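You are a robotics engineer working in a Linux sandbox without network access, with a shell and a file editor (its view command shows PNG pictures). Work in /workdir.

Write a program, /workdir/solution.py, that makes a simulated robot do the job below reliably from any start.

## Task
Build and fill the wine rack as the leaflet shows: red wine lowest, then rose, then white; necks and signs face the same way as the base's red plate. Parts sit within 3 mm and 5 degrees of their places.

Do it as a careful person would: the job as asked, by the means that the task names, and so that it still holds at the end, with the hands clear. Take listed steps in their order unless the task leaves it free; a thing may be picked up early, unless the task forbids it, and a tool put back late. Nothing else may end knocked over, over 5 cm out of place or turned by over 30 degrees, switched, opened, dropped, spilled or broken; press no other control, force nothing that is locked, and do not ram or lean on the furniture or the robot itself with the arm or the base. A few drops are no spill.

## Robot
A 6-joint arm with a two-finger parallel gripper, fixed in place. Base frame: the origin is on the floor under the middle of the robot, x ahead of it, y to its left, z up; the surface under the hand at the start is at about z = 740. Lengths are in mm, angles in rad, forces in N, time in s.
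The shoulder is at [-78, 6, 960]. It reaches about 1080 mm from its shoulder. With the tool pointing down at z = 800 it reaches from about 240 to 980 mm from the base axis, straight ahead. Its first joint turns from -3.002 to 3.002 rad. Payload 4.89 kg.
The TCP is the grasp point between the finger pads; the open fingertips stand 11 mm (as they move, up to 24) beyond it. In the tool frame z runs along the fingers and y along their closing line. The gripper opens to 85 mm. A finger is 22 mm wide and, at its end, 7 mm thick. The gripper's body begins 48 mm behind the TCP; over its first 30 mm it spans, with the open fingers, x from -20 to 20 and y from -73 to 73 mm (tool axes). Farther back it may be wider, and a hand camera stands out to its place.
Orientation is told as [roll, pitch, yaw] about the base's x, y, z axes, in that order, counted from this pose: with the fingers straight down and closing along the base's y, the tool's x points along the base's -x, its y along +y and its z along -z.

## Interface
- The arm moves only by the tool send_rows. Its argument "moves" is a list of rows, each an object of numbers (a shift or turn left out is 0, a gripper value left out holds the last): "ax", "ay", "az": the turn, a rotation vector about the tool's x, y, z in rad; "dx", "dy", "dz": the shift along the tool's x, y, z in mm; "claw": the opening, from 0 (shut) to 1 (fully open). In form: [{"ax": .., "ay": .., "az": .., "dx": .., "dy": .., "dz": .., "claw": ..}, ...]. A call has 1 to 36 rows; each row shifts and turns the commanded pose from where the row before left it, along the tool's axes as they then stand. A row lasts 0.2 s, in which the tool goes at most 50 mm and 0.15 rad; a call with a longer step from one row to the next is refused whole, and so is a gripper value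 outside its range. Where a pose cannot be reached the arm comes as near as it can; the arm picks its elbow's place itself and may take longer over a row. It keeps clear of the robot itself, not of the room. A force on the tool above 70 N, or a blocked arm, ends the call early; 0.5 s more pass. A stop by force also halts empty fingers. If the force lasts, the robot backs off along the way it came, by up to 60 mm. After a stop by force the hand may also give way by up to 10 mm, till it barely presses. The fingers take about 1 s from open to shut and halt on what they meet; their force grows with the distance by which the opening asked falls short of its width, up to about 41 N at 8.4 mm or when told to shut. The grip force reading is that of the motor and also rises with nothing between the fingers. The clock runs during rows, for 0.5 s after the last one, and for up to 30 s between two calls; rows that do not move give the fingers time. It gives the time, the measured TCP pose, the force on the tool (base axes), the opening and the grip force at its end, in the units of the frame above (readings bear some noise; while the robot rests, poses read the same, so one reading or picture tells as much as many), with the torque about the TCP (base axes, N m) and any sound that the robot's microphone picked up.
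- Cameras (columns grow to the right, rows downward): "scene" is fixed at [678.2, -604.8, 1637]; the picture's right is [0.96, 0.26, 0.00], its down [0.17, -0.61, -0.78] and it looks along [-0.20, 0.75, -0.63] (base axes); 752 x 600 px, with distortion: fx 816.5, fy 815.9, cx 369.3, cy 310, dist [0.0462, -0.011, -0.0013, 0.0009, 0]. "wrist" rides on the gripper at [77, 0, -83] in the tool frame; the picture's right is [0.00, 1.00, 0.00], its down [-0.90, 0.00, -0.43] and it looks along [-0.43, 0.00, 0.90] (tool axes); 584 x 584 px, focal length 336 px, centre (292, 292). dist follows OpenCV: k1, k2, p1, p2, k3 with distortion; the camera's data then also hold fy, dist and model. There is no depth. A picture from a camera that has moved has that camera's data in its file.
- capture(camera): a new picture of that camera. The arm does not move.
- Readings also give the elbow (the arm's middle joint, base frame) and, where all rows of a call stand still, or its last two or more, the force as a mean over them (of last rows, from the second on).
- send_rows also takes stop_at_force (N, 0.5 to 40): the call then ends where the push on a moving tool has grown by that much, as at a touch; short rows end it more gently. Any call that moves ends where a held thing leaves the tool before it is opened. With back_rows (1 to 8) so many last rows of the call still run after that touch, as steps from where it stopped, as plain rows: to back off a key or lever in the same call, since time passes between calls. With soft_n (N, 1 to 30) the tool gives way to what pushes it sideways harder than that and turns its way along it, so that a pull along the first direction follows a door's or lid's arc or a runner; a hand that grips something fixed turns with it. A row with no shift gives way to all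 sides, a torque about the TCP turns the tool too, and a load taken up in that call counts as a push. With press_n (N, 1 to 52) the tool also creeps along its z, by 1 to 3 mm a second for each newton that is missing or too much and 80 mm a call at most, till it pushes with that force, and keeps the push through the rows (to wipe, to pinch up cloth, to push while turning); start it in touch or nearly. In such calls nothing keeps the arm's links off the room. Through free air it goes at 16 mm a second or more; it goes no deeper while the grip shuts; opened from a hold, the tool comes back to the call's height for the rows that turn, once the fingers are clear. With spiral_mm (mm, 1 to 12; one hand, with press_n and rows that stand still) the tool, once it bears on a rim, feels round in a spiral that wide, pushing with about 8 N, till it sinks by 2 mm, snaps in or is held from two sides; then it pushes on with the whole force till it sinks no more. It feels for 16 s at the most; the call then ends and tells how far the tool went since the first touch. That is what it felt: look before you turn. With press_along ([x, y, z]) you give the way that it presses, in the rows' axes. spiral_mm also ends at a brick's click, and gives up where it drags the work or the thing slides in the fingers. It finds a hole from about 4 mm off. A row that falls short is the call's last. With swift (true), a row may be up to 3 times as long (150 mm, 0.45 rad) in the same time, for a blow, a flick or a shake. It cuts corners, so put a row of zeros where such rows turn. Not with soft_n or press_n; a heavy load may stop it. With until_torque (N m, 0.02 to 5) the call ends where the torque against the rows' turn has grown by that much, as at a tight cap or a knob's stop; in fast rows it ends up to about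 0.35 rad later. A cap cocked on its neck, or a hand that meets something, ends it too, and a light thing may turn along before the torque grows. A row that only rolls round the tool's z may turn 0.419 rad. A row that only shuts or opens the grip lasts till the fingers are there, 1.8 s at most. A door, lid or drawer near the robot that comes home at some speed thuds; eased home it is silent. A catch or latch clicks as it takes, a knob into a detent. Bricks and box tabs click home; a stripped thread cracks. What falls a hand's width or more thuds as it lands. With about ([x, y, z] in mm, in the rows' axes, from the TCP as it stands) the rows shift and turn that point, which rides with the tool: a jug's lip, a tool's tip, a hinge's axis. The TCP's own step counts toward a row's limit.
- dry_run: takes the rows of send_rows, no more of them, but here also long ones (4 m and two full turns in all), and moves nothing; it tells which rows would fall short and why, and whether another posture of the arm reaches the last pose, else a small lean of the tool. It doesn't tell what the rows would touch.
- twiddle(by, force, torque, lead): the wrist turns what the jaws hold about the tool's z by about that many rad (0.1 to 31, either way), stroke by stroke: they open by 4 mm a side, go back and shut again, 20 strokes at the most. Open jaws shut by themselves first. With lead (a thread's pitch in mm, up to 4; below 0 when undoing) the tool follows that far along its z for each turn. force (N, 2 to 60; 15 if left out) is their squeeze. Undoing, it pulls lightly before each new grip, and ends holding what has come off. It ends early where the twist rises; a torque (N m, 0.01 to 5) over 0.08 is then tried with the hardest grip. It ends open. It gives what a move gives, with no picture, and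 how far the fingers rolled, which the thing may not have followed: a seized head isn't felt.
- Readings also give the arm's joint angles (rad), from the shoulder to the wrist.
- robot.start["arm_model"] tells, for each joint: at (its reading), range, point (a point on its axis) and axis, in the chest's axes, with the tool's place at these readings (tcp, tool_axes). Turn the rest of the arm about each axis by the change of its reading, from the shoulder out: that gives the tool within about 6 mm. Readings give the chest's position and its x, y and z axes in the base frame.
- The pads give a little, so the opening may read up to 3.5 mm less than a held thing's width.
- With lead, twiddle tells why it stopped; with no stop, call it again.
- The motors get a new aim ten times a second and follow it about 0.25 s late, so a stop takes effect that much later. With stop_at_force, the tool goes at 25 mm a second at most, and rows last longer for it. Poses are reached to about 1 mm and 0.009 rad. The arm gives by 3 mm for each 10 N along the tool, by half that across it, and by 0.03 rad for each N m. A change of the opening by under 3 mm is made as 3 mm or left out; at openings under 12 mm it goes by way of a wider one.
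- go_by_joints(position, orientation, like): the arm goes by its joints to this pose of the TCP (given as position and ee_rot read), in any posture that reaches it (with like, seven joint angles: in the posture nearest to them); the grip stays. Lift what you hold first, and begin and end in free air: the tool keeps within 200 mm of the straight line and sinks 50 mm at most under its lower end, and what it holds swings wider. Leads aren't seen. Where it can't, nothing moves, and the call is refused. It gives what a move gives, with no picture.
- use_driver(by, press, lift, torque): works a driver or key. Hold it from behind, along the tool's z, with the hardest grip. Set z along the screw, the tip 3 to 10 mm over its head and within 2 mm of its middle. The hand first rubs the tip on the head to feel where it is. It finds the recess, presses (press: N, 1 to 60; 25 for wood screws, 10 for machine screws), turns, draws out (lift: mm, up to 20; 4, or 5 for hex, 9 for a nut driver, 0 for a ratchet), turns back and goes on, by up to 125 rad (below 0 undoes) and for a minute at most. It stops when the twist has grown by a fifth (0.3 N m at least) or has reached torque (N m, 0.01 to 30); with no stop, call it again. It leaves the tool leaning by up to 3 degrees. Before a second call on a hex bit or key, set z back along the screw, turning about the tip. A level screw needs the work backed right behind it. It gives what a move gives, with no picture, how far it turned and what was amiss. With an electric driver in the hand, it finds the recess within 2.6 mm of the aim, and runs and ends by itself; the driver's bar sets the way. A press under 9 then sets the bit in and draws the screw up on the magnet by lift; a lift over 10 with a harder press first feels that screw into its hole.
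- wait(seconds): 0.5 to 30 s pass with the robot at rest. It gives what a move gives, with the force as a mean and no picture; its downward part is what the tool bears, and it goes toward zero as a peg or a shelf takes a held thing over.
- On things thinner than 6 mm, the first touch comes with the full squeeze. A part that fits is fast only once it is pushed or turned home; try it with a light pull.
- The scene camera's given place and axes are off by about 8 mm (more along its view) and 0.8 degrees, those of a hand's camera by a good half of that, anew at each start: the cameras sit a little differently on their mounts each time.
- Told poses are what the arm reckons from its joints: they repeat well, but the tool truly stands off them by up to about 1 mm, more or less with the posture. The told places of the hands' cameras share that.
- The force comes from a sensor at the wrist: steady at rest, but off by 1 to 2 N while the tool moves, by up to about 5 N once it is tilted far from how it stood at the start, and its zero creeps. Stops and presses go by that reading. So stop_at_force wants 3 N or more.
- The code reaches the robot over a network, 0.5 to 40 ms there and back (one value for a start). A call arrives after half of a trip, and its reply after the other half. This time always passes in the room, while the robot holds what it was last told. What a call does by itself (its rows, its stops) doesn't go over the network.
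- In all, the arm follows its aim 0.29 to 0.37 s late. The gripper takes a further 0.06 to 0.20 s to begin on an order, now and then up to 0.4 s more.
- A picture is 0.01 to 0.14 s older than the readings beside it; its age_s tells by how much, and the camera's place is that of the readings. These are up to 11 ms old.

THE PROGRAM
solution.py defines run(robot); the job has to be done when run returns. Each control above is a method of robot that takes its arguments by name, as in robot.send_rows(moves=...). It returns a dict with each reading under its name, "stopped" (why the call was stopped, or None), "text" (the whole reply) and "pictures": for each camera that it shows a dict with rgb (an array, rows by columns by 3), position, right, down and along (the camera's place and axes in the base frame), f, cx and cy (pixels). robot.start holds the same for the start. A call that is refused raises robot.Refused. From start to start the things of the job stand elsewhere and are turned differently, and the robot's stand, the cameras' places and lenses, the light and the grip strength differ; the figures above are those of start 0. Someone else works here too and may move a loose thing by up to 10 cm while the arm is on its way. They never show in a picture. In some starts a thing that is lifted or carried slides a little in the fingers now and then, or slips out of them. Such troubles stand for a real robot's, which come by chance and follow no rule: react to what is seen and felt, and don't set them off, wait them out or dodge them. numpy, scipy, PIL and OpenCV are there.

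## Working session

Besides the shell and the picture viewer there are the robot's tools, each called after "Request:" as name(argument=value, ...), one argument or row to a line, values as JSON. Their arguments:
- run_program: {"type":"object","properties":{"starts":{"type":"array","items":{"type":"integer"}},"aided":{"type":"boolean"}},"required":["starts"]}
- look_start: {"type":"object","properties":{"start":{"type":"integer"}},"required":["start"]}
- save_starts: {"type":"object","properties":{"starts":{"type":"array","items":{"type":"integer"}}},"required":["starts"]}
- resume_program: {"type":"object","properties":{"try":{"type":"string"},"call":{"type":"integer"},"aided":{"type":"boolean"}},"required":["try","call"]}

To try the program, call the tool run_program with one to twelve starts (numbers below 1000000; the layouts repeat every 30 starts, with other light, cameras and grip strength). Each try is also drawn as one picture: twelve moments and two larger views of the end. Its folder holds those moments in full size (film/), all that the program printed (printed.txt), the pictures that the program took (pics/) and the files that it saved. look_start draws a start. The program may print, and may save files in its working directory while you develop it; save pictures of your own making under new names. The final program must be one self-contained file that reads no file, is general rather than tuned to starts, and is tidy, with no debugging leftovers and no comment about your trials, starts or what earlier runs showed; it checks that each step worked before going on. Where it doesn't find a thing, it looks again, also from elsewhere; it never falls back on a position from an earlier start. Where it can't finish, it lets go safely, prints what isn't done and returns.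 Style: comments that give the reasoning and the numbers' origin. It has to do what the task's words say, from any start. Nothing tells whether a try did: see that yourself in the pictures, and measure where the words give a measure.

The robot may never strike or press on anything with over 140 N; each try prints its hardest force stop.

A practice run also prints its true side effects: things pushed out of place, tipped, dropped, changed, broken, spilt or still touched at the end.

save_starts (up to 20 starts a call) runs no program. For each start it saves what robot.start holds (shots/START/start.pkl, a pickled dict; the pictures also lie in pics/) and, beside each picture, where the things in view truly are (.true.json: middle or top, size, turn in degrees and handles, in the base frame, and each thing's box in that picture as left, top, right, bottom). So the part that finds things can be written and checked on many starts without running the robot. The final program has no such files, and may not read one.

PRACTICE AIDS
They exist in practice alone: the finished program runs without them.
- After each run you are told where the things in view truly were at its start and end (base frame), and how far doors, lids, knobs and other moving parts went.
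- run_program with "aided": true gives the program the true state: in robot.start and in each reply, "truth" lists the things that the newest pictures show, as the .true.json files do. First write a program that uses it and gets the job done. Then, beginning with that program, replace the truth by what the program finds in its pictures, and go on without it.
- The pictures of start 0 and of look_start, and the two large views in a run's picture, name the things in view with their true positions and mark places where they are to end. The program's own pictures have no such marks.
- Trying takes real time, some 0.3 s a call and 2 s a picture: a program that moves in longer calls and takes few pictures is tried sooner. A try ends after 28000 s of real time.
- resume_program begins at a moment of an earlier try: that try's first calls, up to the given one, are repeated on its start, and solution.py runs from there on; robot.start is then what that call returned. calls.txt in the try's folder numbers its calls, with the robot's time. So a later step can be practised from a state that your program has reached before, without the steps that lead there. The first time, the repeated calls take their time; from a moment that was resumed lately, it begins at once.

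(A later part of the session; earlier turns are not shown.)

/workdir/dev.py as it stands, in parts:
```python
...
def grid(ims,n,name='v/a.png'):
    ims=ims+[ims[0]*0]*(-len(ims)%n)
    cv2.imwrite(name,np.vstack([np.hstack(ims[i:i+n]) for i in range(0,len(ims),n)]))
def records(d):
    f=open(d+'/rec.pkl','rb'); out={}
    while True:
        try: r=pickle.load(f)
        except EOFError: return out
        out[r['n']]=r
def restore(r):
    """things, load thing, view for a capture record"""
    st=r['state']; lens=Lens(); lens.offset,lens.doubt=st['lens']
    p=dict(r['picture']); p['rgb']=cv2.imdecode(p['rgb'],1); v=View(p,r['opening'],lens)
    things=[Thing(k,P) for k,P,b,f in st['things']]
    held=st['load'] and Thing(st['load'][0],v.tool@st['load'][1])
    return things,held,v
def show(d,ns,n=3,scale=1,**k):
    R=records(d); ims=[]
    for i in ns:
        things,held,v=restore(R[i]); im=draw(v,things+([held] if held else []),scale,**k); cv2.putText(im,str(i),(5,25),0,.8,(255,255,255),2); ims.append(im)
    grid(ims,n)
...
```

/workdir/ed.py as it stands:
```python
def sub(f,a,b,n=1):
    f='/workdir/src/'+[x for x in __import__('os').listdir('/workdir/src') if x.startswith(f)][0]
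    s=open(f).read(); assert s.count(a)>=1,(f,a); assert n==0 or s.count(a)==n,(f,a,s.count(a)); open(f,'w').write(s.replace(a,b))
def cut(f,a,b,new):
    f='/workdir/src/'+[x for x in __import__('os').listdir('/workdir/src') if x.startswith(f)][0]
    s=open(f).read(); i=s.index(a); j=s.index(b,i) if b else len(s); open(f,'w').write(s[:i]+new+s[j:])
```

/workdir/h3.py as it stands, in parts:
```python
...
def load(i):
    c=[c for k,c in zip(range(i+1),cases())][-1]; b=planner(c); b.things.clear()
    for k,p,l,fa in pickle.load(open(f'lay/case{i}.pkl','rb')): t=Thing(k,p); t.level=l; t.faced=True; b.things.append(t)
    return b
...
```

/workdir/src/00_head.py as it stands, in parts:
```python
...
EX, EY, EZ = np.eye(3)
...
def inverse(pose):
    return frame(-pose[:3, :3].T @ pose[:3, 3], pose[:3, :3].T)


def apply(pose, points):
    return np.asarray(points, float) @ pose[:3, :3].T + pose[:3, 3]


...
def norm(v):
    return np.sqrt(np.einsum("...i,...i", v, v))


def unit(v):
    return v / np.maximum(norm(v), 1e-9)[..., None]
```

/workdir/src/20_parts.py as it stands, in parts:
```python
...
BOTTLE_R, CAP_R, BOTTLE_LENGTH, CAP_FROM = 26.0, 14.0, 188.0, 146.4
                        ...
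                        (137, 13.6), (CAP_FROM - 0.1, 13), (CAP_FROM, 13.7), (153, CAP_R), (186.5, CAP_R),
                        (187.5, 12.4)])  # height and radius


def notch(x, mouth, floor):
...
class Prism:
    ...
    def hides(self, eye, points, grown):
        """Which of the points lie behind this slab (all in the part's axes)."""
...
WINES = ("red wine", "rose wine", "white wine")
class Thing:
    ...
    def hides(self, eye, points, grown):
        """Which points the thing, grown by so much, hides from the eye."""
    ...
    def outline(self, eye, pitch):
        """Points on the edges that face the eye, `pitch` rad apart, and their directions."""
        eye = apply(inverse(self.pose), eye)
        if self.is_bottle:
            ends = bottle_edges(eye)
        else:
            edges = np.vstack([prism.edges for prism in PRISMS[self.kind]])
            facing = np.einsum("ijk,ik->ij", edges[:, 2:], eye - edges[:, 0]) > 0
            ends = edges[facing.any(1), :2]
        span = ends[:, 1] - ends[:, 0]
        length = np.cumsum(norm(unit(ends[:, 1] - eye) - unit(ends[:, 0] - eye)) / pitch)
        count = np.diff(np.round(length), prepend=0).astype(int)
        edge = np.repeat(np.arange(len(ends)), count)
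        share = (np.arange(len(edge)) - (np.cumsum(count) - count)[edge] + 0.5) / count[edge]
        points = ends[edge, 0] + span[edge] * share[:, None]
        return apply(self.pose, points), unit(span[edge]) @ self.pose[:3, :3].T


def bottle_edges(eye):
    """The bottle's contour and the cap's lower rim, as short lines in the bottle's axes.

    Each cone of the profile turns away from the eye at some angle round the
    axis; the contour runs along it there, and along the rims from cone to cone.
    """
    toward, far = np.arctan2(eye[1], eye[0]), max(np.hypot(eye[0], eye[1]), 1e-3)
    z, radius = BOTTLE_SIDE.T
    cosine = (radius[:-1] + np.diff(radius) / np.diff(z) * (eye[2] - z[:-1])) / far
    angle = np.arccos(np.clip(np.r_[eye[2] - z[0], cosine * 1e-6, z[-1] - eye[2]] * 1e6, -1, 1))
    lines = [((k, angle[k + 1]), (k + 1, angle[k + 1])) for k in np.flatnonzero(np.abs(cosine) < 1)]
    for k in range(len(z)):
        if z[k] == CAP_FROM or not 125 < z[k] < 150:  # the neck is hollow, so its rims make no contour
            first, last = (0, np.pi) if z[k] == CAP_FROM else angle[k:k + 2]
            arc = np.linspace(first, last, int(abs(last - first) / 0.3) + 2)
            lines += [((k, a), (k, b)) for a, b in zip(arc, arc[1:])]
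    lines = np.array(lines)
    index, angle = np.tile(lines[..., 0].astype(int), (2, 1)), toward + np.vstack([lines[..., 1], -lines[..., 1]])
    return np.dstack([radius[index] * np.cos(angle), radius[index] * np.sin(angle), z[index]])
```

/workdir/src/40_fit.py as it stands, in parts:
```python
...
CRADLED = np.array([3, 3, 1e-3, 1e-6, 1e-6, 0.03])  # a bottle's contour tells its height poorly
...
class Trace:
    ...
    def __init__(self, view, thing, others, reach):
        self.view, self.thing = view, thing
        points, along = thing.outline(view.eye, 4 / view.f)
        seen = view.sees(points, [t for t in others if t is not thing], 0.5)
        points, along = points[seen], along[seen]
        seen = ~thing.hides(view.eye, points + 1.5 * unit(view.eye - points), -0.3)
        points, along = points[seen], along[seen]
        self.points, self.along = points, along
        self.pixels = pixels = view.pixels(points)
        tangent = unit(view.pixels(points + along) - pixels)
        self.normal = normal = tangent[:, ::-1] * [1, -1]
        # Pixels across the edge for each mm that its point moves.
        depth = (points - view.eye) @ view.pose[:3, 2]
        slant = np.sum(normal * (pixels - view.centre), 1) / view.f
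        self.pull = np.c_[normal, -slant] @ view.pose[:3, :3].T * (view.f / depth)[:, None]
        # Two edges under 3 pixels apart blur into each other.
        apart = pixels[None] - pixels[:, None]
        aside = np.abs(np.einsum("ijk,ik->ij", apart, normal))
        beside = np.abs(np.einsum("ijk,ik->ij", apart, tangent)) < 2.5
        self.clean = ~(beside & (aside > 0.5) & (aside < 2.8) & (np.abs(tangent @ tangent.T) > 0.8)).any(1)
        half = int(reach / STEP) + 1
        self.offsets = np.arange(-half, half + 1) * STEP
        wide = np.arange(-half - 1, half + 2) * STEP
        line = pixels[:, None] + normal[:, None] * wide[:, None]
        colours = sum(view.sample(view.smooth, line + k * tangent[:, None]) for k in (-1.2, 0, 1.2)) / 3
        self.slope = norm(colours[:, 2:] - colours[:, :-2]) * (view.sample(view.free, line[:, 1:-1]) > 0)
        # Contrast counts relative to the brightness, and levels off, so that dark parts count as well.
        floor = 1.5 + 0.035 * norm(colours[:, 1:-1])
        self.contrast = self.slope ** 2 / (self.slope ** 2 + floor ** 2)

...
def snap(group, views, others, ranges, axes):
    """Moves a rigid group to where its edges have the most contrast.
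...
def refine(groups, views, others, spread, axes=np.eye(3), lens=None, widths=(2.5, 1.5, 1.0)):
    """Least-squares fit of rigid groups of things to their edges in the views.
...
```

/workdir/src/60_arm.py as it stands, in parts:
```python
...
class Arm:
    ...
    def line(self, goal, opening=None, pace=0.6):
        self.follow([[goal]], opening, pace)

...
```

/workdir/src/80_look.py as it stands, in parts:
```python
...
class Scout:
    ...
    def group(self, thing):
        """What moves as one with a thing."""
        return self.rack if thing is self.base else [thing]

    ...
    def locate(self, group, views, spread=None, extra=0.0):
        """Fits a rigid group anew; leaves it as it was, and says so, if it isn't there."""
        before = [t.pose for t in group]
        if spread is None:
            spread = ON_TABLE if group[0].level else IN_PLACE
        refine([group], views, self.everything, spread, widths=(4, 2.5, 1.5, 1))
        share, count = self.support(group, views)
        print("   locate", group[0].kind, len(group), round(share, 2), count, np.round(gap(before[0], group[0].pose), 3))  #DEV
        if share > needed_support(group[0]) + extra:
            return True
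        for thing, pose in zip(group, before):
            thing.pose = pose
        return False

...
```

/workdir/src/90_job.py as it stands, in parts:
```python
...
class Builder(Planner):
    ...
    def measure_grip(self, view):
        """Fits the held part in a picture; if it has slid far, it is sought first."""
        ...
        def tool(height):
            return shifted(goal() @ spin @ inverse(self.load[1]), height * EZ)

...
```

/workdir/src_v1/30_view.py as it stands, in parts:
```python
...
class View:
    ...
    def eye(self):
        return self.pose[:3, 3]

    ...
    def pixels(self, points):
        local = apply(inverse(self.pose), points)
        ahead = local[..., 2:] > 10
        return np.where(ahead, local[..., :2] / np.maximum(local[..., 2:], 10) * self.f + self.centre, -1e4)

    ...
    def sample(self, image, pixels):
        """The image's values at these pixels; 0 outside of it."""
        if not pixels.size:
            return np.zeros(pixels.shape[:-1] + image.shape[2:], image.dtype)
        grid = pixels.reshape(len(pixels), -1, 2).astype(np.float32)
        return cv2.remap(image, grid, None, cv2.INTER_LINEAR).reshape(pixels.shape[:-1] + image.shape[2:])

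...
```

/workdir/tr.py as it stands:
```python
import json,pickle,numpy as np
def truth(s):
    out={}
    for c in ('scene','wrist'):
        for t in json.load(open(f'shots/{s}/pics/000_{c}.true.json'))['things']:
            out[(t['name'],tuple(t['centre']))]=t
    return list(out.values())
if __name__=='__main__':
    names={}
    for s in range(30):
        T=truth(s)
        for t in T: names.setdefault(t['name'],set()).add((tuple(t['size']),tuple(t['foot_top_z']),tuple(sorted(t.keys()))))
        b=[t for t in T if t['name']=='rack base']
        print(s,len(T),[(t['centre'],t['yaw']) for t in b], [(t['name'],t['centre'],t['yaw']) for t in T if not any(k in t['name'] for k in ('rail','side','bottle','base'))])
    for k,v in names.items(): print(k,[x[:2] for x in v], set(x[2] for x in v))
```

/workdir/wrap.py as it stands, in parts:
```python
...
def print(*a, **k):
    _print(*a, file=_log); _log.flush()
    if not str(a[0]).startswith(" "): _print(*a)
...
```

View /workdir/v/a.png

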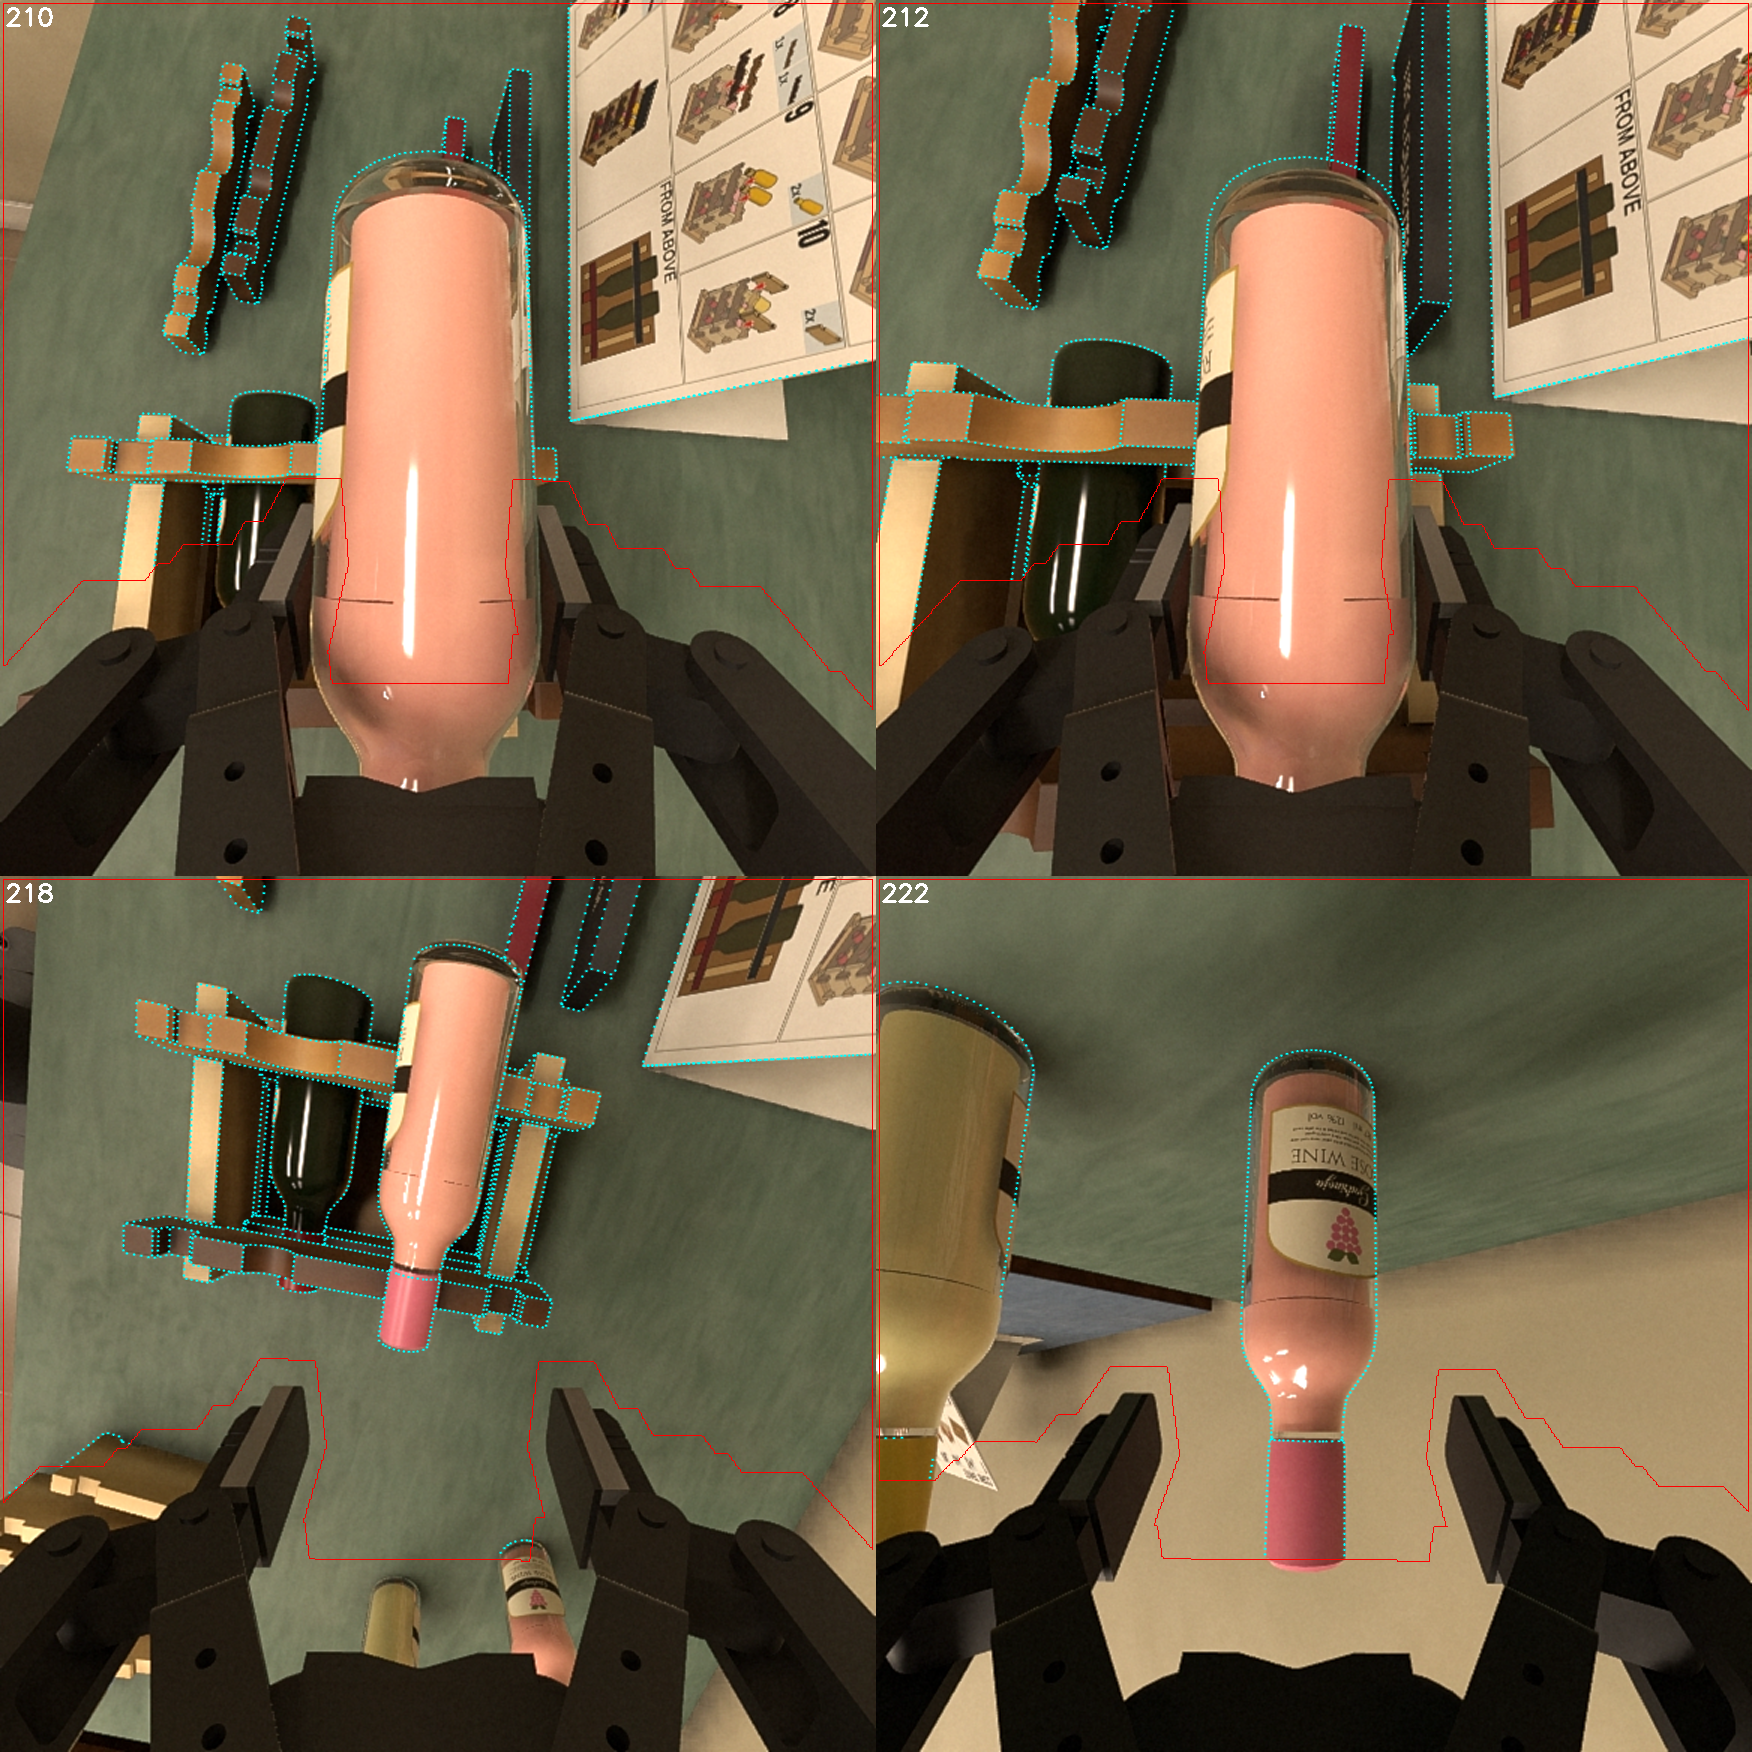

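```bash
cd /workdir && cat > q.py <<'E'
from dev import *
show('runs/018_start3',[228,230,234,240,242,244,252,258],n=4,scale=1)
E
python q.py 2>&1 | tail -3
```

```text
(no output)
```

View /workdir/v/a.png

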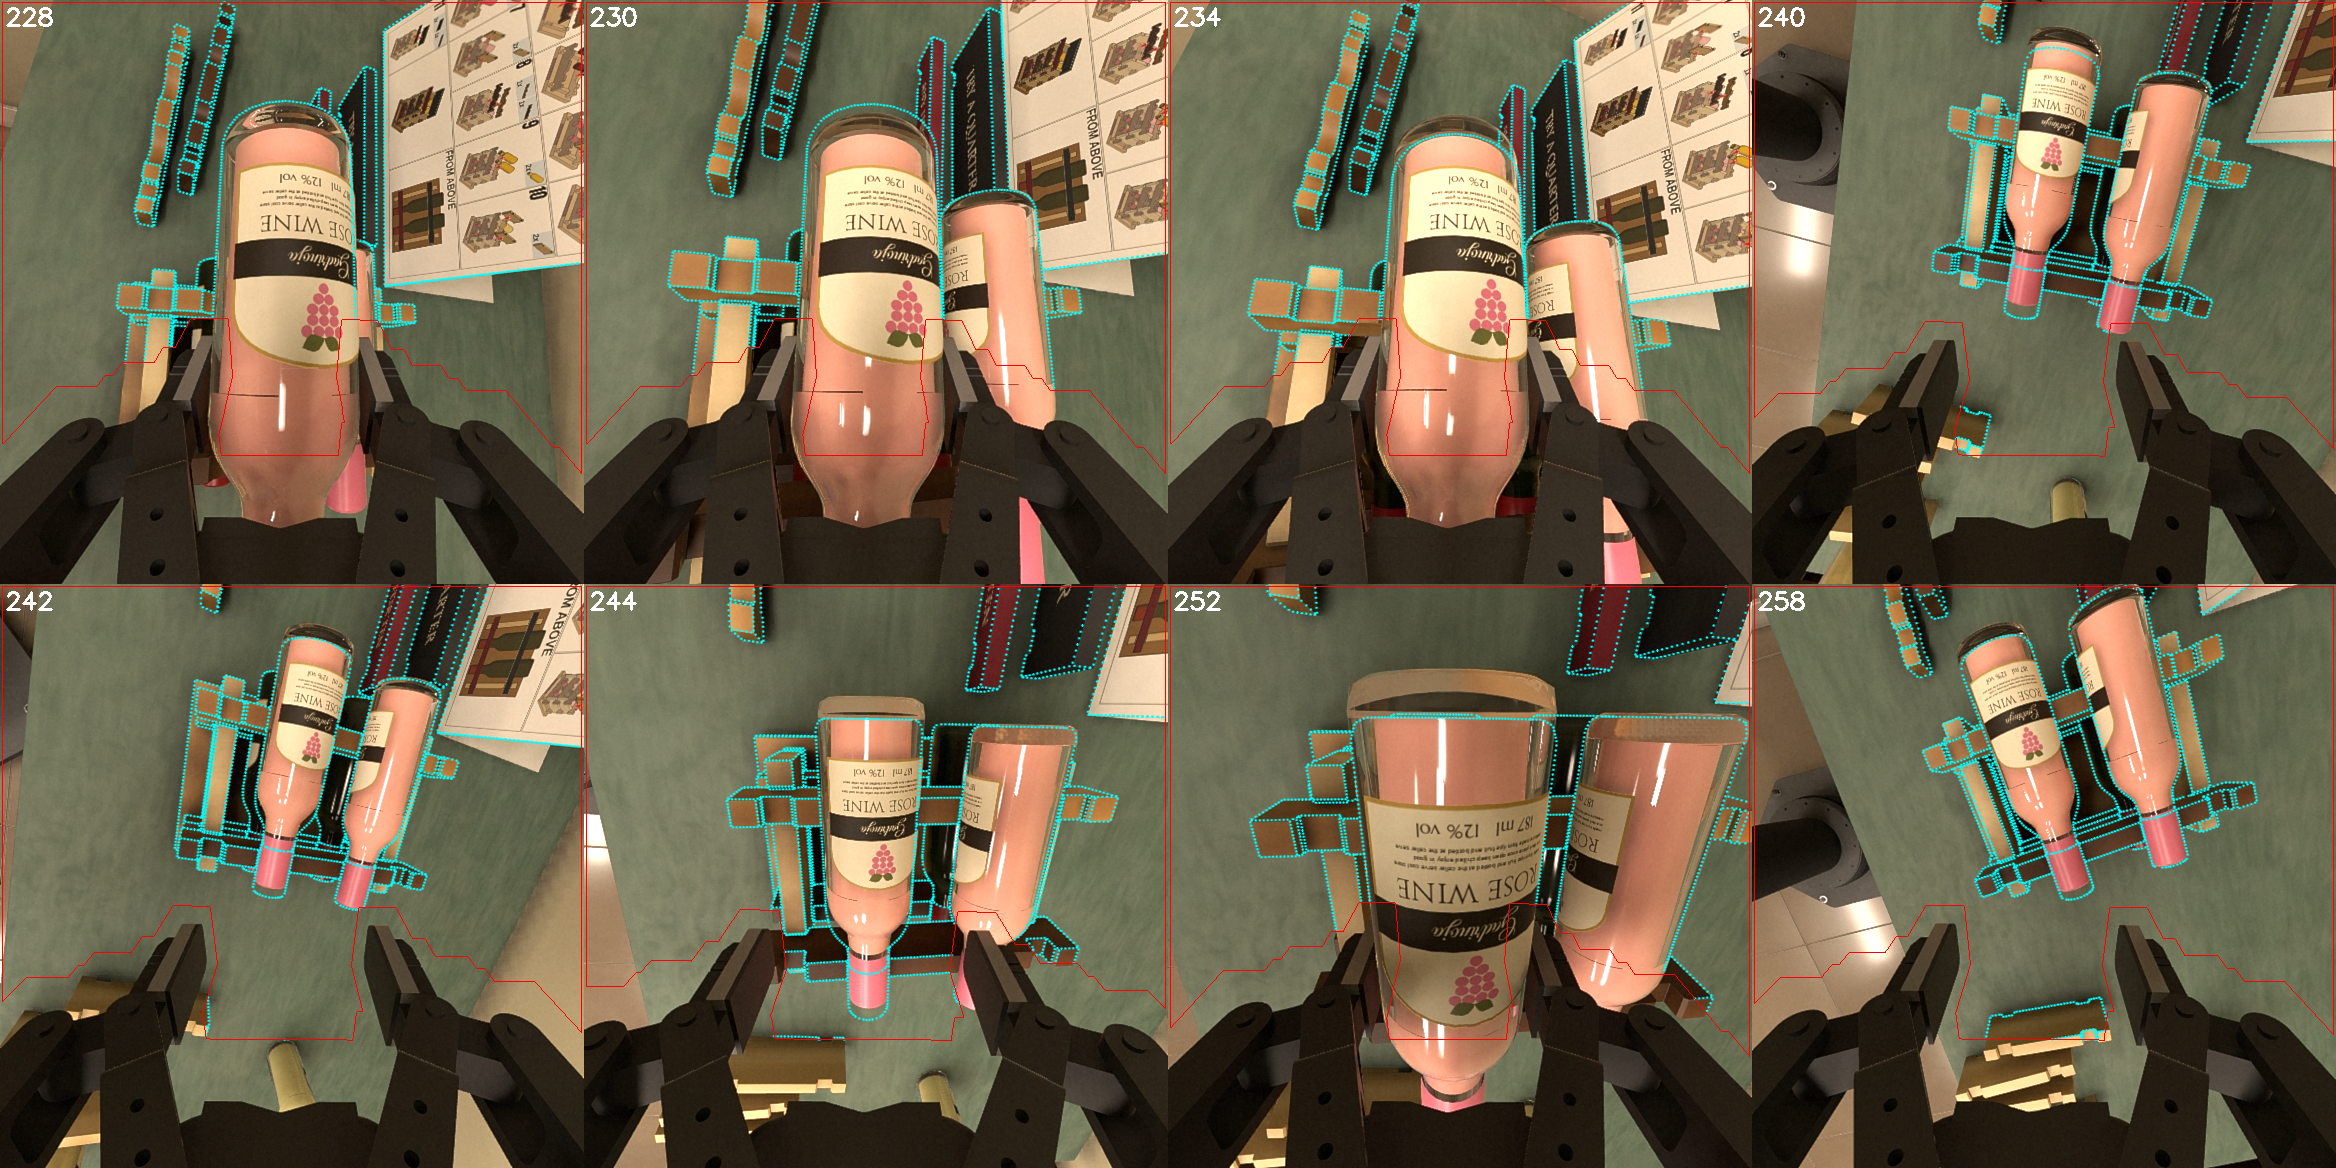

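```bash
cd /workdir && cat > q.py <<'E'
from dev import *
R=records('runs/018_start3')
def rect(v,b,name):
    # rectified view through the axis, facing the eye
    e=apply(inverse(b.pose),v.eye); t=unit(e*[1,1,0]); s=np.cross(EZ,t)
    z,y=np.meshgrid(np.arange(-10,200,.2),np.arange(-32,32,.2))
    P=apply(b.pose,z[...,None]*EZ+y[...,None]*s)
    im=v.sample(v.rgb,v.pixels(P))[:,:,::-1].copy()
    for k in range(0,200,10): cv2.line(im,((k+10)*5,0),((k+10)*5,8),(255,255,0),1)
    print(name,e.round())
    return im
ims=[]
for n in R:
    if R[n]['name']!='capture' or not R.get(n+1): continue
    things,held,v=restore(R[n])
    st=R[n+1]['state']
    if held and held.kind in WINES[1:] and st['load'] and n in (210,228,252) or held and held.kind=='white wine' and st['load']:
        held.pose=v.tool@st['load'][1]; ims.append(rect(v,held,n))
grid(ims,2)
E
python q.py
```

```text
210 [  59. -106.   88.]
228 [-123.    1.   87.]
252 [-92.  21.  -0.]
343 [-121.    2.   62.]
345 [-121.    2.   63.]
361 [ -39. -114.   59.]
363 [ -39. -114.   59.]
```

View /workdir/v/a.png

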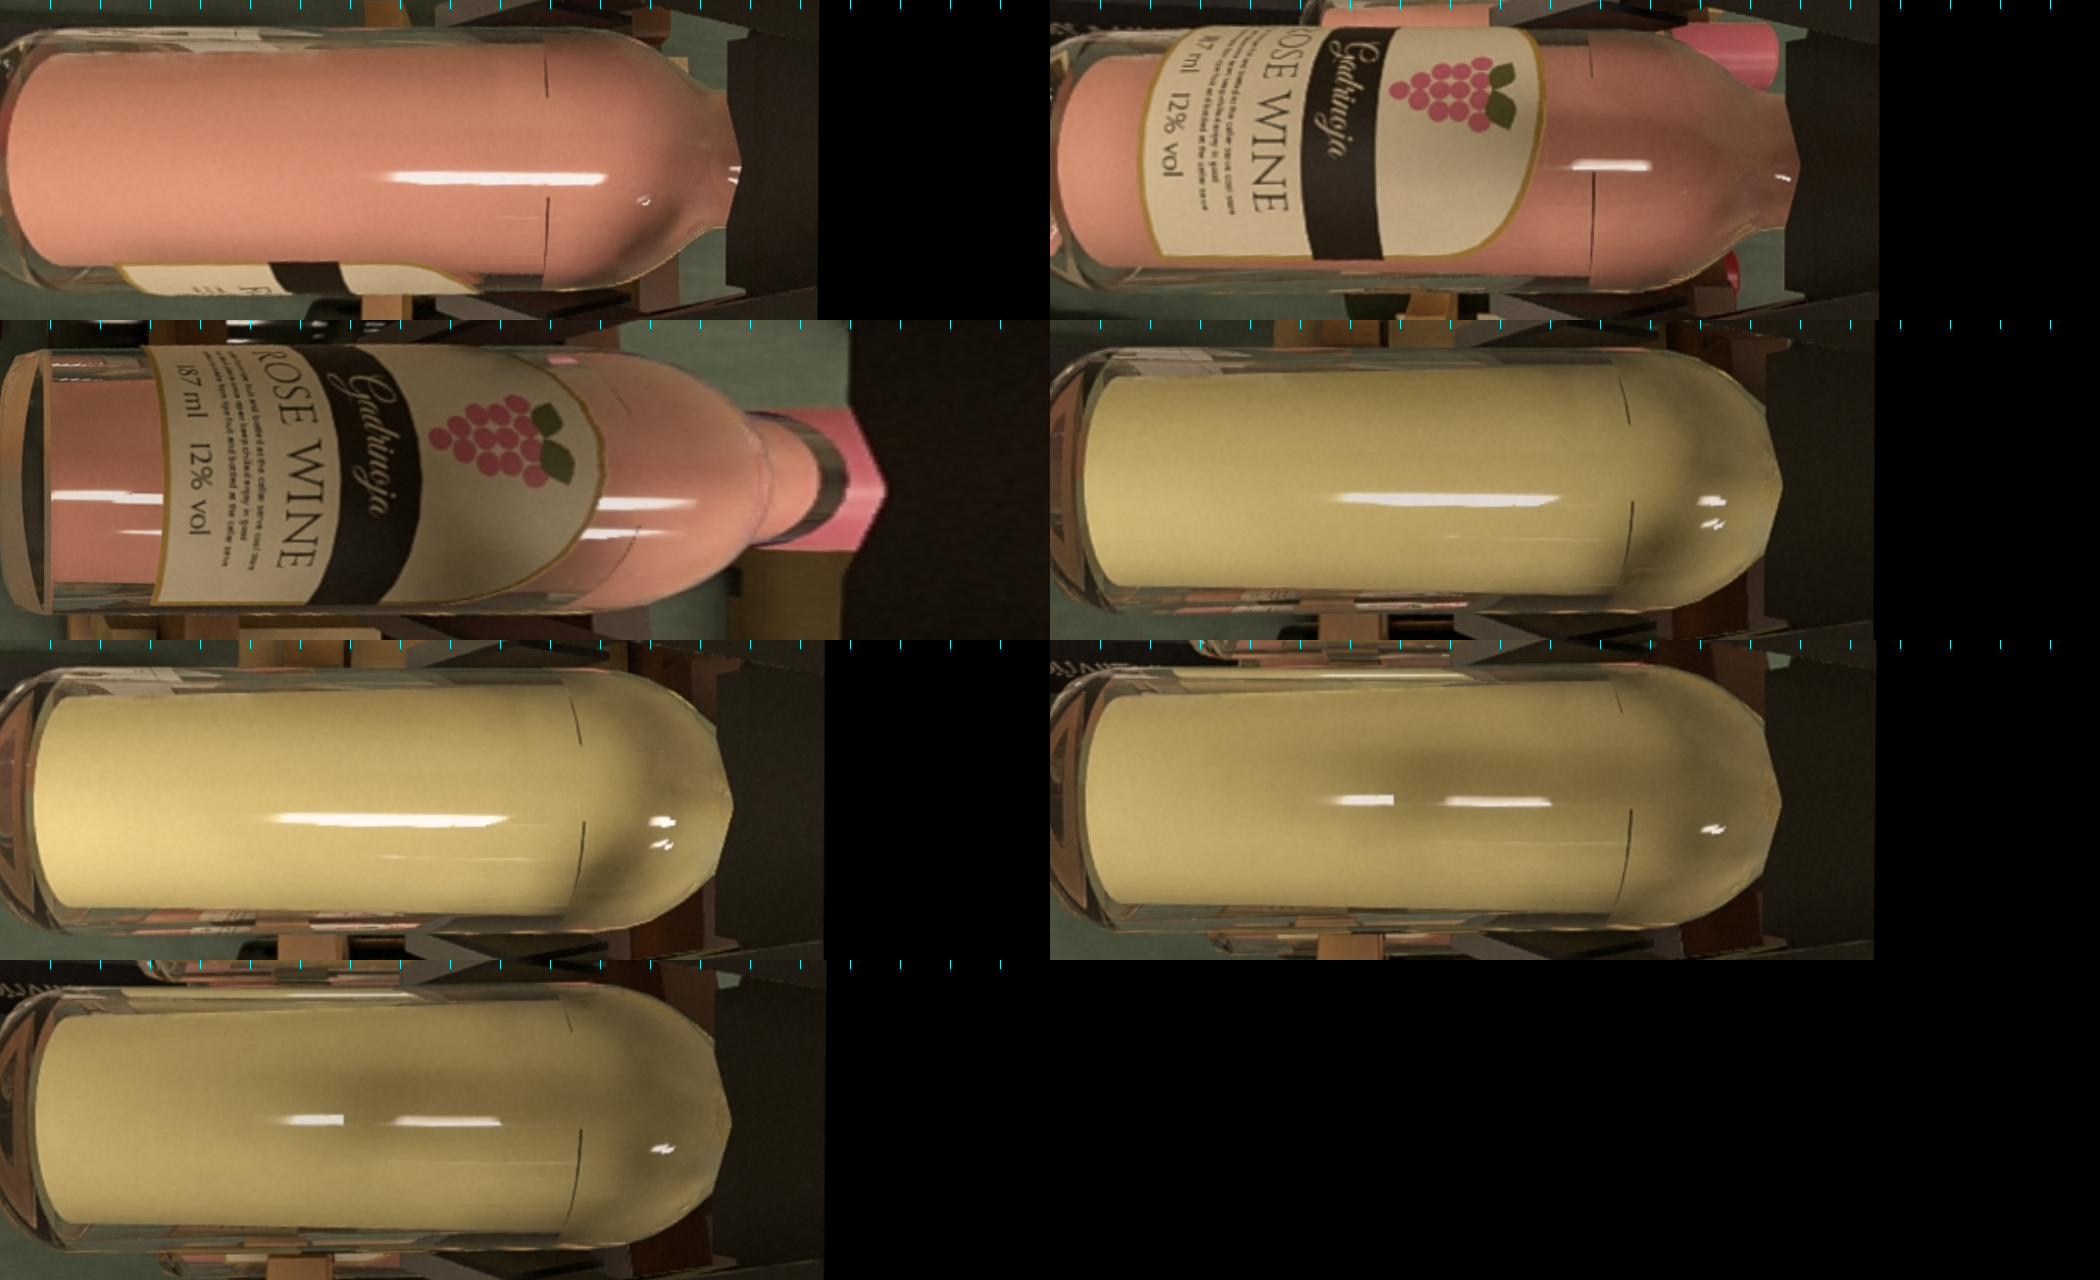

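```bash
cd /workdir && cat > q.py <<'E'
from dev import *
import glob
for d in ['runs/018_start3','runs/018_start8','runs/018_start114']:
  R=records(d)
  for n in R:
    if R[n]['name']!='capture' or not R.get(n+1): continue
    things,held,v=restore(R[n]); st=R[n+1]['state']
    if not(held and held.kind in WINES[1:] and st['load']): continue
    held.pose=v.tool@st['load'][1]
    e=apply(inverse(held.pose),v.eye); t=np.arctan2(e[1],e[0])
    out=[]
    for r in (21.,):
      best=[]
      for z in np.arange(3,26,.25):
        a=t+np.linspace(-.9,.9,15)
        P=lambda z:v.sample(v.smooth,v.pixels(apply(held.pose,np.c_[r*np.cos(a),r*np.sin(a),0*a+z])))
        best.append(((P(z+.4)-P(z-.4)).sum(1).mean(),z))
      best=np.array(best); k=[i for i in range(1,len(best)-1) if abs(best[i,0])>max(abs(best[i-1,0]),abs(best[i+1,0]),25)]
      out.append([(best[i,1],round(best[i,0])) for i in k])
    print(d[-3:],n,held.kind[:4],round(norm(e[:2])),round(e[2]),out)
E
python q.py
```

```text
rt3 210 rose 122 88 [[(3.25, -33), (5.75, 26), (7.75, 127)]]
rt3 212 rose 123 88 [[(4.75, 26), (6.75, 120)]]
rt3 228 rose 123 87 [[(7.5, 128), (21.75, 81)]]
rt3 230 rose 120 90 [[(12.25, 75), (21.75, -44), (22.75, 45), (24.0, -33), (25.0, 30)]]
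rt3 234 rose 121 88 [[(11.75, 81), (20.75, -47), (21.75, 49), (23.0, -37), (24.0, 35), (25.0, -42)]]
rt3 250 rose 95 -1 [[(17.5, -82), (18.5, 88), (21.75, -37), (24.5, 32)]]
rt3 252 rose 95 0 [[(17.75, -88), (19.0, 88), (22.0, -39), (24.75, 27)]]
rt3 343 whit 121 62 [[(8.0, 155)]]
rt3 345 whit 121 63 [[(6.75, 46), (8.0, 172)]]
rt3 361 whit 121 59 [[(6.25, 48), (7.75, 159)]]
rt3 363 whit 121 59 [[(6.25, 46), (7.75, 151)]]
rt8 197 rose 114 67 [[(4.0, -41), (6.0, 65), (7.75, 158)]]
rt8 199 rose 114 68 [[(4.5, 40), (6.25, 65), (8.0, 138)]]
rt8 215 rose 115 66 [[(5.5, 37), (6.25, 43), (7.75, 150)]]
rt8 217 rose 115 66 [[(4.25, 35), (6.0, 50), (7.75, 142)]]
rt8 325 whit 114 67 [[(5.75, 40), (7.5, 171)]]
rt8 327 whit 114 67 [[(4.0, 27), (5.75, 38), (7.25, 170)]]
rt8 343 whit 114 66 [[(4.5, 26), (6.25, 42), (8.0, 184), (22.0, -49), (23.25, 77)]]
rt8 345 whit 114 67 [[(4.5, 35), (6.25, 45), (8.0, 197), (22.25, -53), (23.5, 75)]]
114 218 rose 126 114 [[(4.25, 30), (6.75, 107)]]
114 220 rose 126 115 [[(5.5, 105)]]
114 236 rose 96 -5 [[(8.25, 38)]]
114 238 rose 97 -4 [[(7.75, 28), (8.5, 42), (9.0, -45), (9.75, 80)]]
114 254 whit 83 270 [[]]
114 256 whit 83 270 [[]]
114 272 rose 123 58 [[(6.5, 66), (8.0, 147), (22.0, -37), (23.5, 133)]]
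114 274 rose 122 55 [[(5.5, 93), (6.75, 158), (20.75, -47), (22.0, 141), (25.0, -32)]]
114 363 whit 120 57 [[(5.5, 93), (7.0, 205), (21.0, -77), (22.25, 146), (25.5, -72)]]
114 365 whit 120 58 [[(5.75, 86), (7.0, 199), (21.25, -71), (22.5, 140)]]
114 381 whit 126 88 [[(5.0, 29), (7.25, 175)]]
114 383 whit 126 87 [[(4.75, 31), (7.0, 170)]]
```

```bash
cd /workdir && cat > e.py <<'E'
from ed import *
sub('20','''            ends = bottle_edges(eye)
''','''            ends = bottle_edges(eye, clear=self.kind != "red wine")
''')
sub('20','''def bottle_edges(eye):
    """The bottle's contour and the cap's lower rim, as short lines in the bottle's axes.
''','''def bottle_edges(eye, clear):
    """The bottle's contour, the cap's lower rim and, in clear glass, the wine's, as short lines in its axes.
''')
sub('20','''    return np.dstack([radius[index] * np.cos(angle), radius[index] * np.sin(angle), z[index]])
''','''    z, radius = z[index], radius[index]
    if clear and abs(eye[2] - WINE_RIM[0]) < 1.3 * (far - BOTTLE_R):  # seen more steeply, the glass displaces it
        arc = toward + np.linspace(-0.9, 0.9, 7)
        angle = np.vstack([angle, np.c_[arc[:-1], arc[1:]]])
        z, radius = [np.vstack([rows, np.full((6, 2), value)]) for rows, value in zip((z, radius), WINE_RIM)]
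    return np.dstack([radius * np.cos(angle), radius * np.sin(angle), z])
''')
sub('20','''                        (187.5, 12.4)])  # height and radius
''','''                        (187.5, 12.4)])  # height and radius
WINE_RIM = (9.4, 24.0)  # where the wine seems to end: a stronger edge than the foot, and easily taken for it
''')
sub('40','''        seen = ~thing.hides(view.eye, points + 1.5 * unit(view.eye - points), -0.3)
''','''        seen = ~thing.hides(view.eye, points + (5.0 if thing.is_bottle else 1.5) * unit(view.eye - points), -0.3)
''')
sub('80','''        refine([group], views, self.everything, spread, widths=(4, 2.5, 1.5, 1))
''','''        if group[0].is_bottle and not group[0].upright:  # its long contour would hold it at any place along itself
            snap(group, views, self.everything, {2: 14}, before[0][:3, :3])
        refine([group], views, self.everything, spread, widths=(4, 2.5, 1.5, 1))
''')
E
python e.py; cat > q.py <<'E'
from dev import *
class B(Builder):
    def __init__(s): pass
    def holds(s): return True
for d in ['runs/018_start3','runs/018_start8','runs/018_start114']:
  R=records(d)
  for n in R:
    if R[n]['name']!='capture' or not R.get(n+1): continue
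    things,held,v=restore(R[n]); st=R[n+1]['state']
    b=B(); b.things=things; b.load=None
    if held and held.is_bottle and st['load']:
        b.load=(held,R[n]['state']['load'][1]); print(d[-3:],n,held.kind[:4],end=' ')
        try: b.measure_grip(v); print('        vs old',(inverse(st['load'][1])@b.load[1])[:3,3])
        except Setback as e: print(e)
    elif things and things[-1].is_bottle and R[n]['state']['things'][-1][2] is not None and R[n-1]['name']=='send_rows' and R[n-3]['state']['load']:
        t=things[-1]; p=t.pose; print(d[-3:],n,'AUDIT',end=''); b.locate([t],[v],CRADLED); print('        ',(inverse(p)@t.pose)[:3,3])
E
python q.py
```

```text
rt3 83 red     in hand [0.42, 0.85] [-3.55  0.07  0.45] [0.    0.04  0.003]
        vs old [ 0.064 -0.151 -0.022]
rt3 85 red     in hand [0.94] [-0.14 -0.   -0.96] [ 0.    -0.015  0.002]
        vs old [-0.016  0.027  0.005]
rt3 91 AUDIT   locate red wine 1 0.81 150.0 [0.513 0.006]
         [-0.423 -0.188  0.221]
rt3 119 red     in hand [0.9] [-1.22 -0.02 -1.36] [ 0.     0.018 -0.001]
        vs old [0. 0. 0.]
rt3 121 red     in hand [0.99] [ 1.17  0.06 -0.79] [-0.   -0.04 -0.  ]
        vs old [0. 0. 0.]
rt3 127 AUDIT   locate red wine 1 0.72 148.0 [0.143 0.001]
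         [ 0.043  0.031 -0.132]
rt3 139 AUDIT   locate red wine 1 0.8 108.0 [1.516 0.01 ]
         [-1.192 -0.866 -0.356]
rt3 210 rose    in hand [0.82] [-0.91  0.1  -3.61] [ 0.001 -0.013 -0.001]
        vs old [-0.198  0.241 -0.214]
rt3 212 rose    in hand [0.59, 0.89] [-1.31  0.14 -0.98] [-0.    -0.036  0.001]
        vs old [-0.446  0.663 -0.242]
rt3 218 AUDIT   locate rose wine 1 0.72 161.0 [1.585 0.003]
         [-0.777 -0.346 -1.338]
rt3 228 rose    in hand [0.86] [ 1.88  0.59 -1.58] [-0.    -0.05   0.001]
        vs old [ 3.341  0.053 -2.621]
rt3 230 rose    in hand [0.59, 0.91] [ 0.08  0.08 -2.45] [ 0.    -0.069 -0.   ]
        vs old [-1.658 -0.114 -8.285]
rt3 234 rose    in hand [0.67, 0.89] [ 5.44 -0.02  6.6 ] [ 0.001  0.009 -0.001]
        vs old [ 0.111 -0.093 -8.797]
rt3 240 AUDIT   locate rose wine 1 0.74 159.0 [11.35   0.003]
         [ -0.063  -0.195 -11.349]
rt3 250 rose    in hand [0.72] [-0.07  0.53  1.08] [0.    0.004 0.002]
        vs old [-0.041  0.016  0.019]
rt3 252 rose    in hand [0.76] [ 0.19 -0.13 -0.75] [ 0.    -0.008 -0.001]
        vs old [ 0.102 -0.031  0.058]
rt3 258 AUDIT   locate rose wine 1 0.73 161.0 [7.782 0.006]
         [ 0.076  0.234 -7.778]
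rt3 269 AUDIT   locate rose wine 1 0.73 134.0 [9.026 0.005]
         [-0.068 -0.209 -9.023]
rt3 271 AUDIT   locate rose wine 1 0.9 109.0 [8.307 0.002]
         [-0.017 -0.052 -8.307]
rt3 343 whit    in hand [0.81] [ 0.26  0.28 -0.41] [-0.001 -0.022  0.002]
        vs old [ 0.439  0.073 -1.169]
rt3 345 whit    in hand [0.98] [-0.05  0.05 -0.02] [-0.001 -0.009  0.001]
        vs old [0.195 0.051 0.337]
rt3 351 AUDIT   locate white wine 1 0.85 161.0 [0.405 0.006]
         [ 0.009  0.087 -0.396]
rt3 361 whit    in hand [0.72] [ 0.08 -0.4   0.1 ] [-0.    -0.001  0.   ]
        vs old [ 0.582  0.981 -1.727]
rt3 363 whit    in hand [0.94] [ 0.04 -0.07 -0.03] [-0.    -0.001  0.001]
        vs old [ 0.001  0.013 -0.049]
rt3 369 AUDIT   locate white wine 1 0.86 161.0 [0.955 0.003]
         [ 0.025 -0.018 -0.954]
rt3 381 AUDIT   locate white wine 1 0.72 114.0 [0.959 0.003]
         [ 0.351 -0.255 -0.855]
rt8 88 red     in hand [0.94] [-0.21  0.05 -0.93] [ 0.001 -0.014 -0.002]
        vs old [0. 0. 0.]
rt8 90 red     in hand [0.91] [-1.14  0.1  -0.39] [ 0.001  0.013 -0.001]
        vs old [0. 0. 0.]
rt8 96 AUDIT   locate red wine 1 0.81 152.0 [0.627 0.001]
         [-0.303  0.525 -0.16 ]
rt8 106 red     in hand [0.93] [ 1.24  0.3  -1.77] [-0.001 -0.026  0.002]
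        vs old [0. 0. 0.]
rt8 108 red     in hand [0.99] [-0.4  -0.   -0.57] [ 0.002 -0.003 -0.002]
        vs old [0. 0. 0.]
rt8 114 AUDIT   locate red wine 1 0.8 150.0 [0.559 0.001]
         [-0.058  0.556  0.014]
rt8 126 AUDIT   locate red wine 1 0.93 105.0 [0.846 0.002]
         [ 0.084 -0.798  0.269]
rt8 197 rose    in hand [0.99] [-0.1   0.05 -1.82] [-0.001 -0.015  0.002]
        vs old [-0.055  0.029  0.555]
rt8 199 rose    in hand [0.97] [-0.23 -0.19 -0.85] [-0.001 -0.007  0.001]
        vs old [ 0.451 -0.022  0.652]
rt8 205 AUDIT   locate rose wine 1 0.73 164.0 [0.305 0.003]
         [0.07  0.217 0.202]
rt8 215 rose    in hand [0.99] [-0.53 -0.17 -0.99] [-0.001 -0.011  0.002]
        vs old [-0.115  0.057  0.25 ]
rt8 217 rose    in hand [0.99] [-0.25 -0.07 -0.58] [-0.001  0.     0.002]
        vs old [-0.11   0.053  0.211]
rt8 223 AUDIT   locate rose wine 1 0.74 163.0 [0.034 0.001]
         [ 0.02   0.022 -0.017]
rt8 235 AUDIT   locate rose wine 1 0.82 101.0 [1.293 0.009]
         [ 0.865  0.961 -0.046]
rt8 325 whit    in hand [0.99] [-0.27 -0.05 -1.58] [-0.001 -0.023  0.002]
        vs old [-0.003  0.074  0.174]
rt8 327 whit    in hand [1.0] [-0.06 -0.1  -0.22] [-0.001 -0.003  0.001]
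        vs old [0.002 0.018 0.037]
rt8 333 AUDIT   locate white wine 1 0.72 163.0 [1.034 0.004]
         [-0.404 -0.    -0.952]
rt8 343 whit    in hand [0.98] [-0.72  0.22 -1.19] [-0.    -0.01   0.001]
        vs old [-0.013 -0.045  0.487]
rt8 345 whit    in hand [0.99] [-0.22  0.05 -0.86] [ 0.    -0.009 -0.   ]
        vs old [-0.006 -0.079  0.55 ]
rt8 351 AUDIT   locate white wine 1 0.8 162.0 [0.817 0.003]
         [ 0.371 -0.165  0.709]
rt8 363 AUDIT   locate white wine 1 0.81 105.0 [0.59  0.002]
         [-0.497  0.221  0.229]
114 92 red     in hand [0.96] [ 0.34 -0.5  -1.68] [ 0.    -0.007 -0.   ]
        vs old [0. 0. 0.]
114 94 red     in hand [0.96] [ 0.3   0.34 -1.89] [ 0.    -0.009 -0.   ]
        vs old [0. 0. 0.]
114 100 AUDIT   locate red wine 1 0.83 146.0 [1.275 0.003]
         [-0.369  0.639 -1.04 ]
114 110 red     in hand [0.96] [-0.43  0.25 -0.75] [-0.     0.016  0.   ]
        vs old [0. 0. 0.]
114 112 red     in hand [0.98] [ 0.98 -0.03  0.99] [-0.001 -0.01   0.001]
        vs old [0. 0. 0.]
114 118 AUDIT   locate red wine 1 0.8 148.0 [1.819 0.005]
         [-0.381  1.172  1.338]
114 128 red     in hand [0.99] [-0.07  0.17 -2.08] [-0.    -0.011  0.   ]
        vs old [0. 0. 0.]
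114 130 red     in hand [0.98] [ 0.2  -0.   -1.17] [-0.    -0.014  0.001]
        vs old [0. 0. 0.]
114 136 AUDIT   locate red wine 1 0.82 147.0 [1.349 0.004]
         [-0.363  1.116 -0.666]
114 148 AUDIT   locate red wine 1 0.88 116.0 [0.953 0.001]
         [ 0.159 -0.488 -0.803]
114 218 rose    in hand [0.93] [-0.52 -0.59  0.92] [-0.    -0.003  0.   ]
        vs old [-1.745 -0.983  1.673]
114 220 rose    in hand [0.94] [ 0.73 -0.13 -0.01] [ 0.001 -0.025 -0.001]
        vs old [ 0.534  0.433 -0.778]
114 226 AUDIT   locate rose wine 1 0.77 158.0 [2.601 0.004]
         [-0.286  0.318  2.565]
114 236 rose    in hand [0.97] [-0.34 -0.33  0.13] [ 0.    -0.01  -0.003]
        vs old [ 0.624  0.321 -0.217]
114 238 rose    in hand [0.98] [ 0.2  -0.07 -0.34] [ 0.    -0.013 -0.001]
        vs old [ 0.172  0.124 -0.15 ]
114 244 AUDIT   locate rose wine 1 0.77 160.0 [0.893 0.002]
         [-0.059  0.065  0.888]
114 254 whit    in hand [0.89] [ 0.27  0.37 -0.54] [-0.002  0.001  0.   ]
        vs old [0. 0. 0.]
114 256 whit    in hand [0.88] [-0.15  0.18 -0.19] [-0.002 -0.004 -0.   ]
        vs old [0. 0. 0.]
114 272 rose    in hand [0.89] [-0.04 -0.21 -0.72] [ 0.     0.003 -0.001]
        vs old [-0.013  0.077  0.001]
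114 274 rose    in hand [0.99] [ 0.27  0.13 -1.27] [ 0.001 -0.016 -0.001]
        vs old [-0.352  2.073 -1.347]
114 280 AUDIT   locate rose wine 1 0.83 160.0 [2.568 0.002]
         [-1.078 -0.    -2.33 ]
114 292 AUDIT   locate rose wine 1 0.91 122.0 [2.731 0.006]
         [-0.47 -0.   -2.69]
114 363 whit    in hand [0.97] [ 0.45 -0.18 -3.36] [ 0.    -0.016 -0.001]
        vs old [ 0.69   0.204 -0.809]
114 365 whit    in hand [0.97] [ 1.28  0.   -0.93] [-0.    -0.027  0.001]
        vs old [ 0.743  0.26  -0.757]
114 371 AUDIT   locate white wine 1 0.77 159.0 [1.456 0.002]
         [-0.077  0.728 -1.258]
114 381 whit    in hand [0.99] [ 0.28 -0.1  -0.22] [-0.001 -0.011  0.001]
        vs old [-0.03  -0.081  0.333]
114 383 whit    in hand [0.99] [-0.19 -0.07 -0.3 ] [-0.     0.     0.001]
        vs old [ 0.01  -0.006  0.039]
114 389 AUDIT   locate white wine 1 0.84 160.0 [1.266 0.003]
         [-0.555  0.962 -0.607]
114 401 AUDIT   locate white wine 1 0.8 95.0 [0.748 0.003]
         [-0.351  0.607 -0.261]
```

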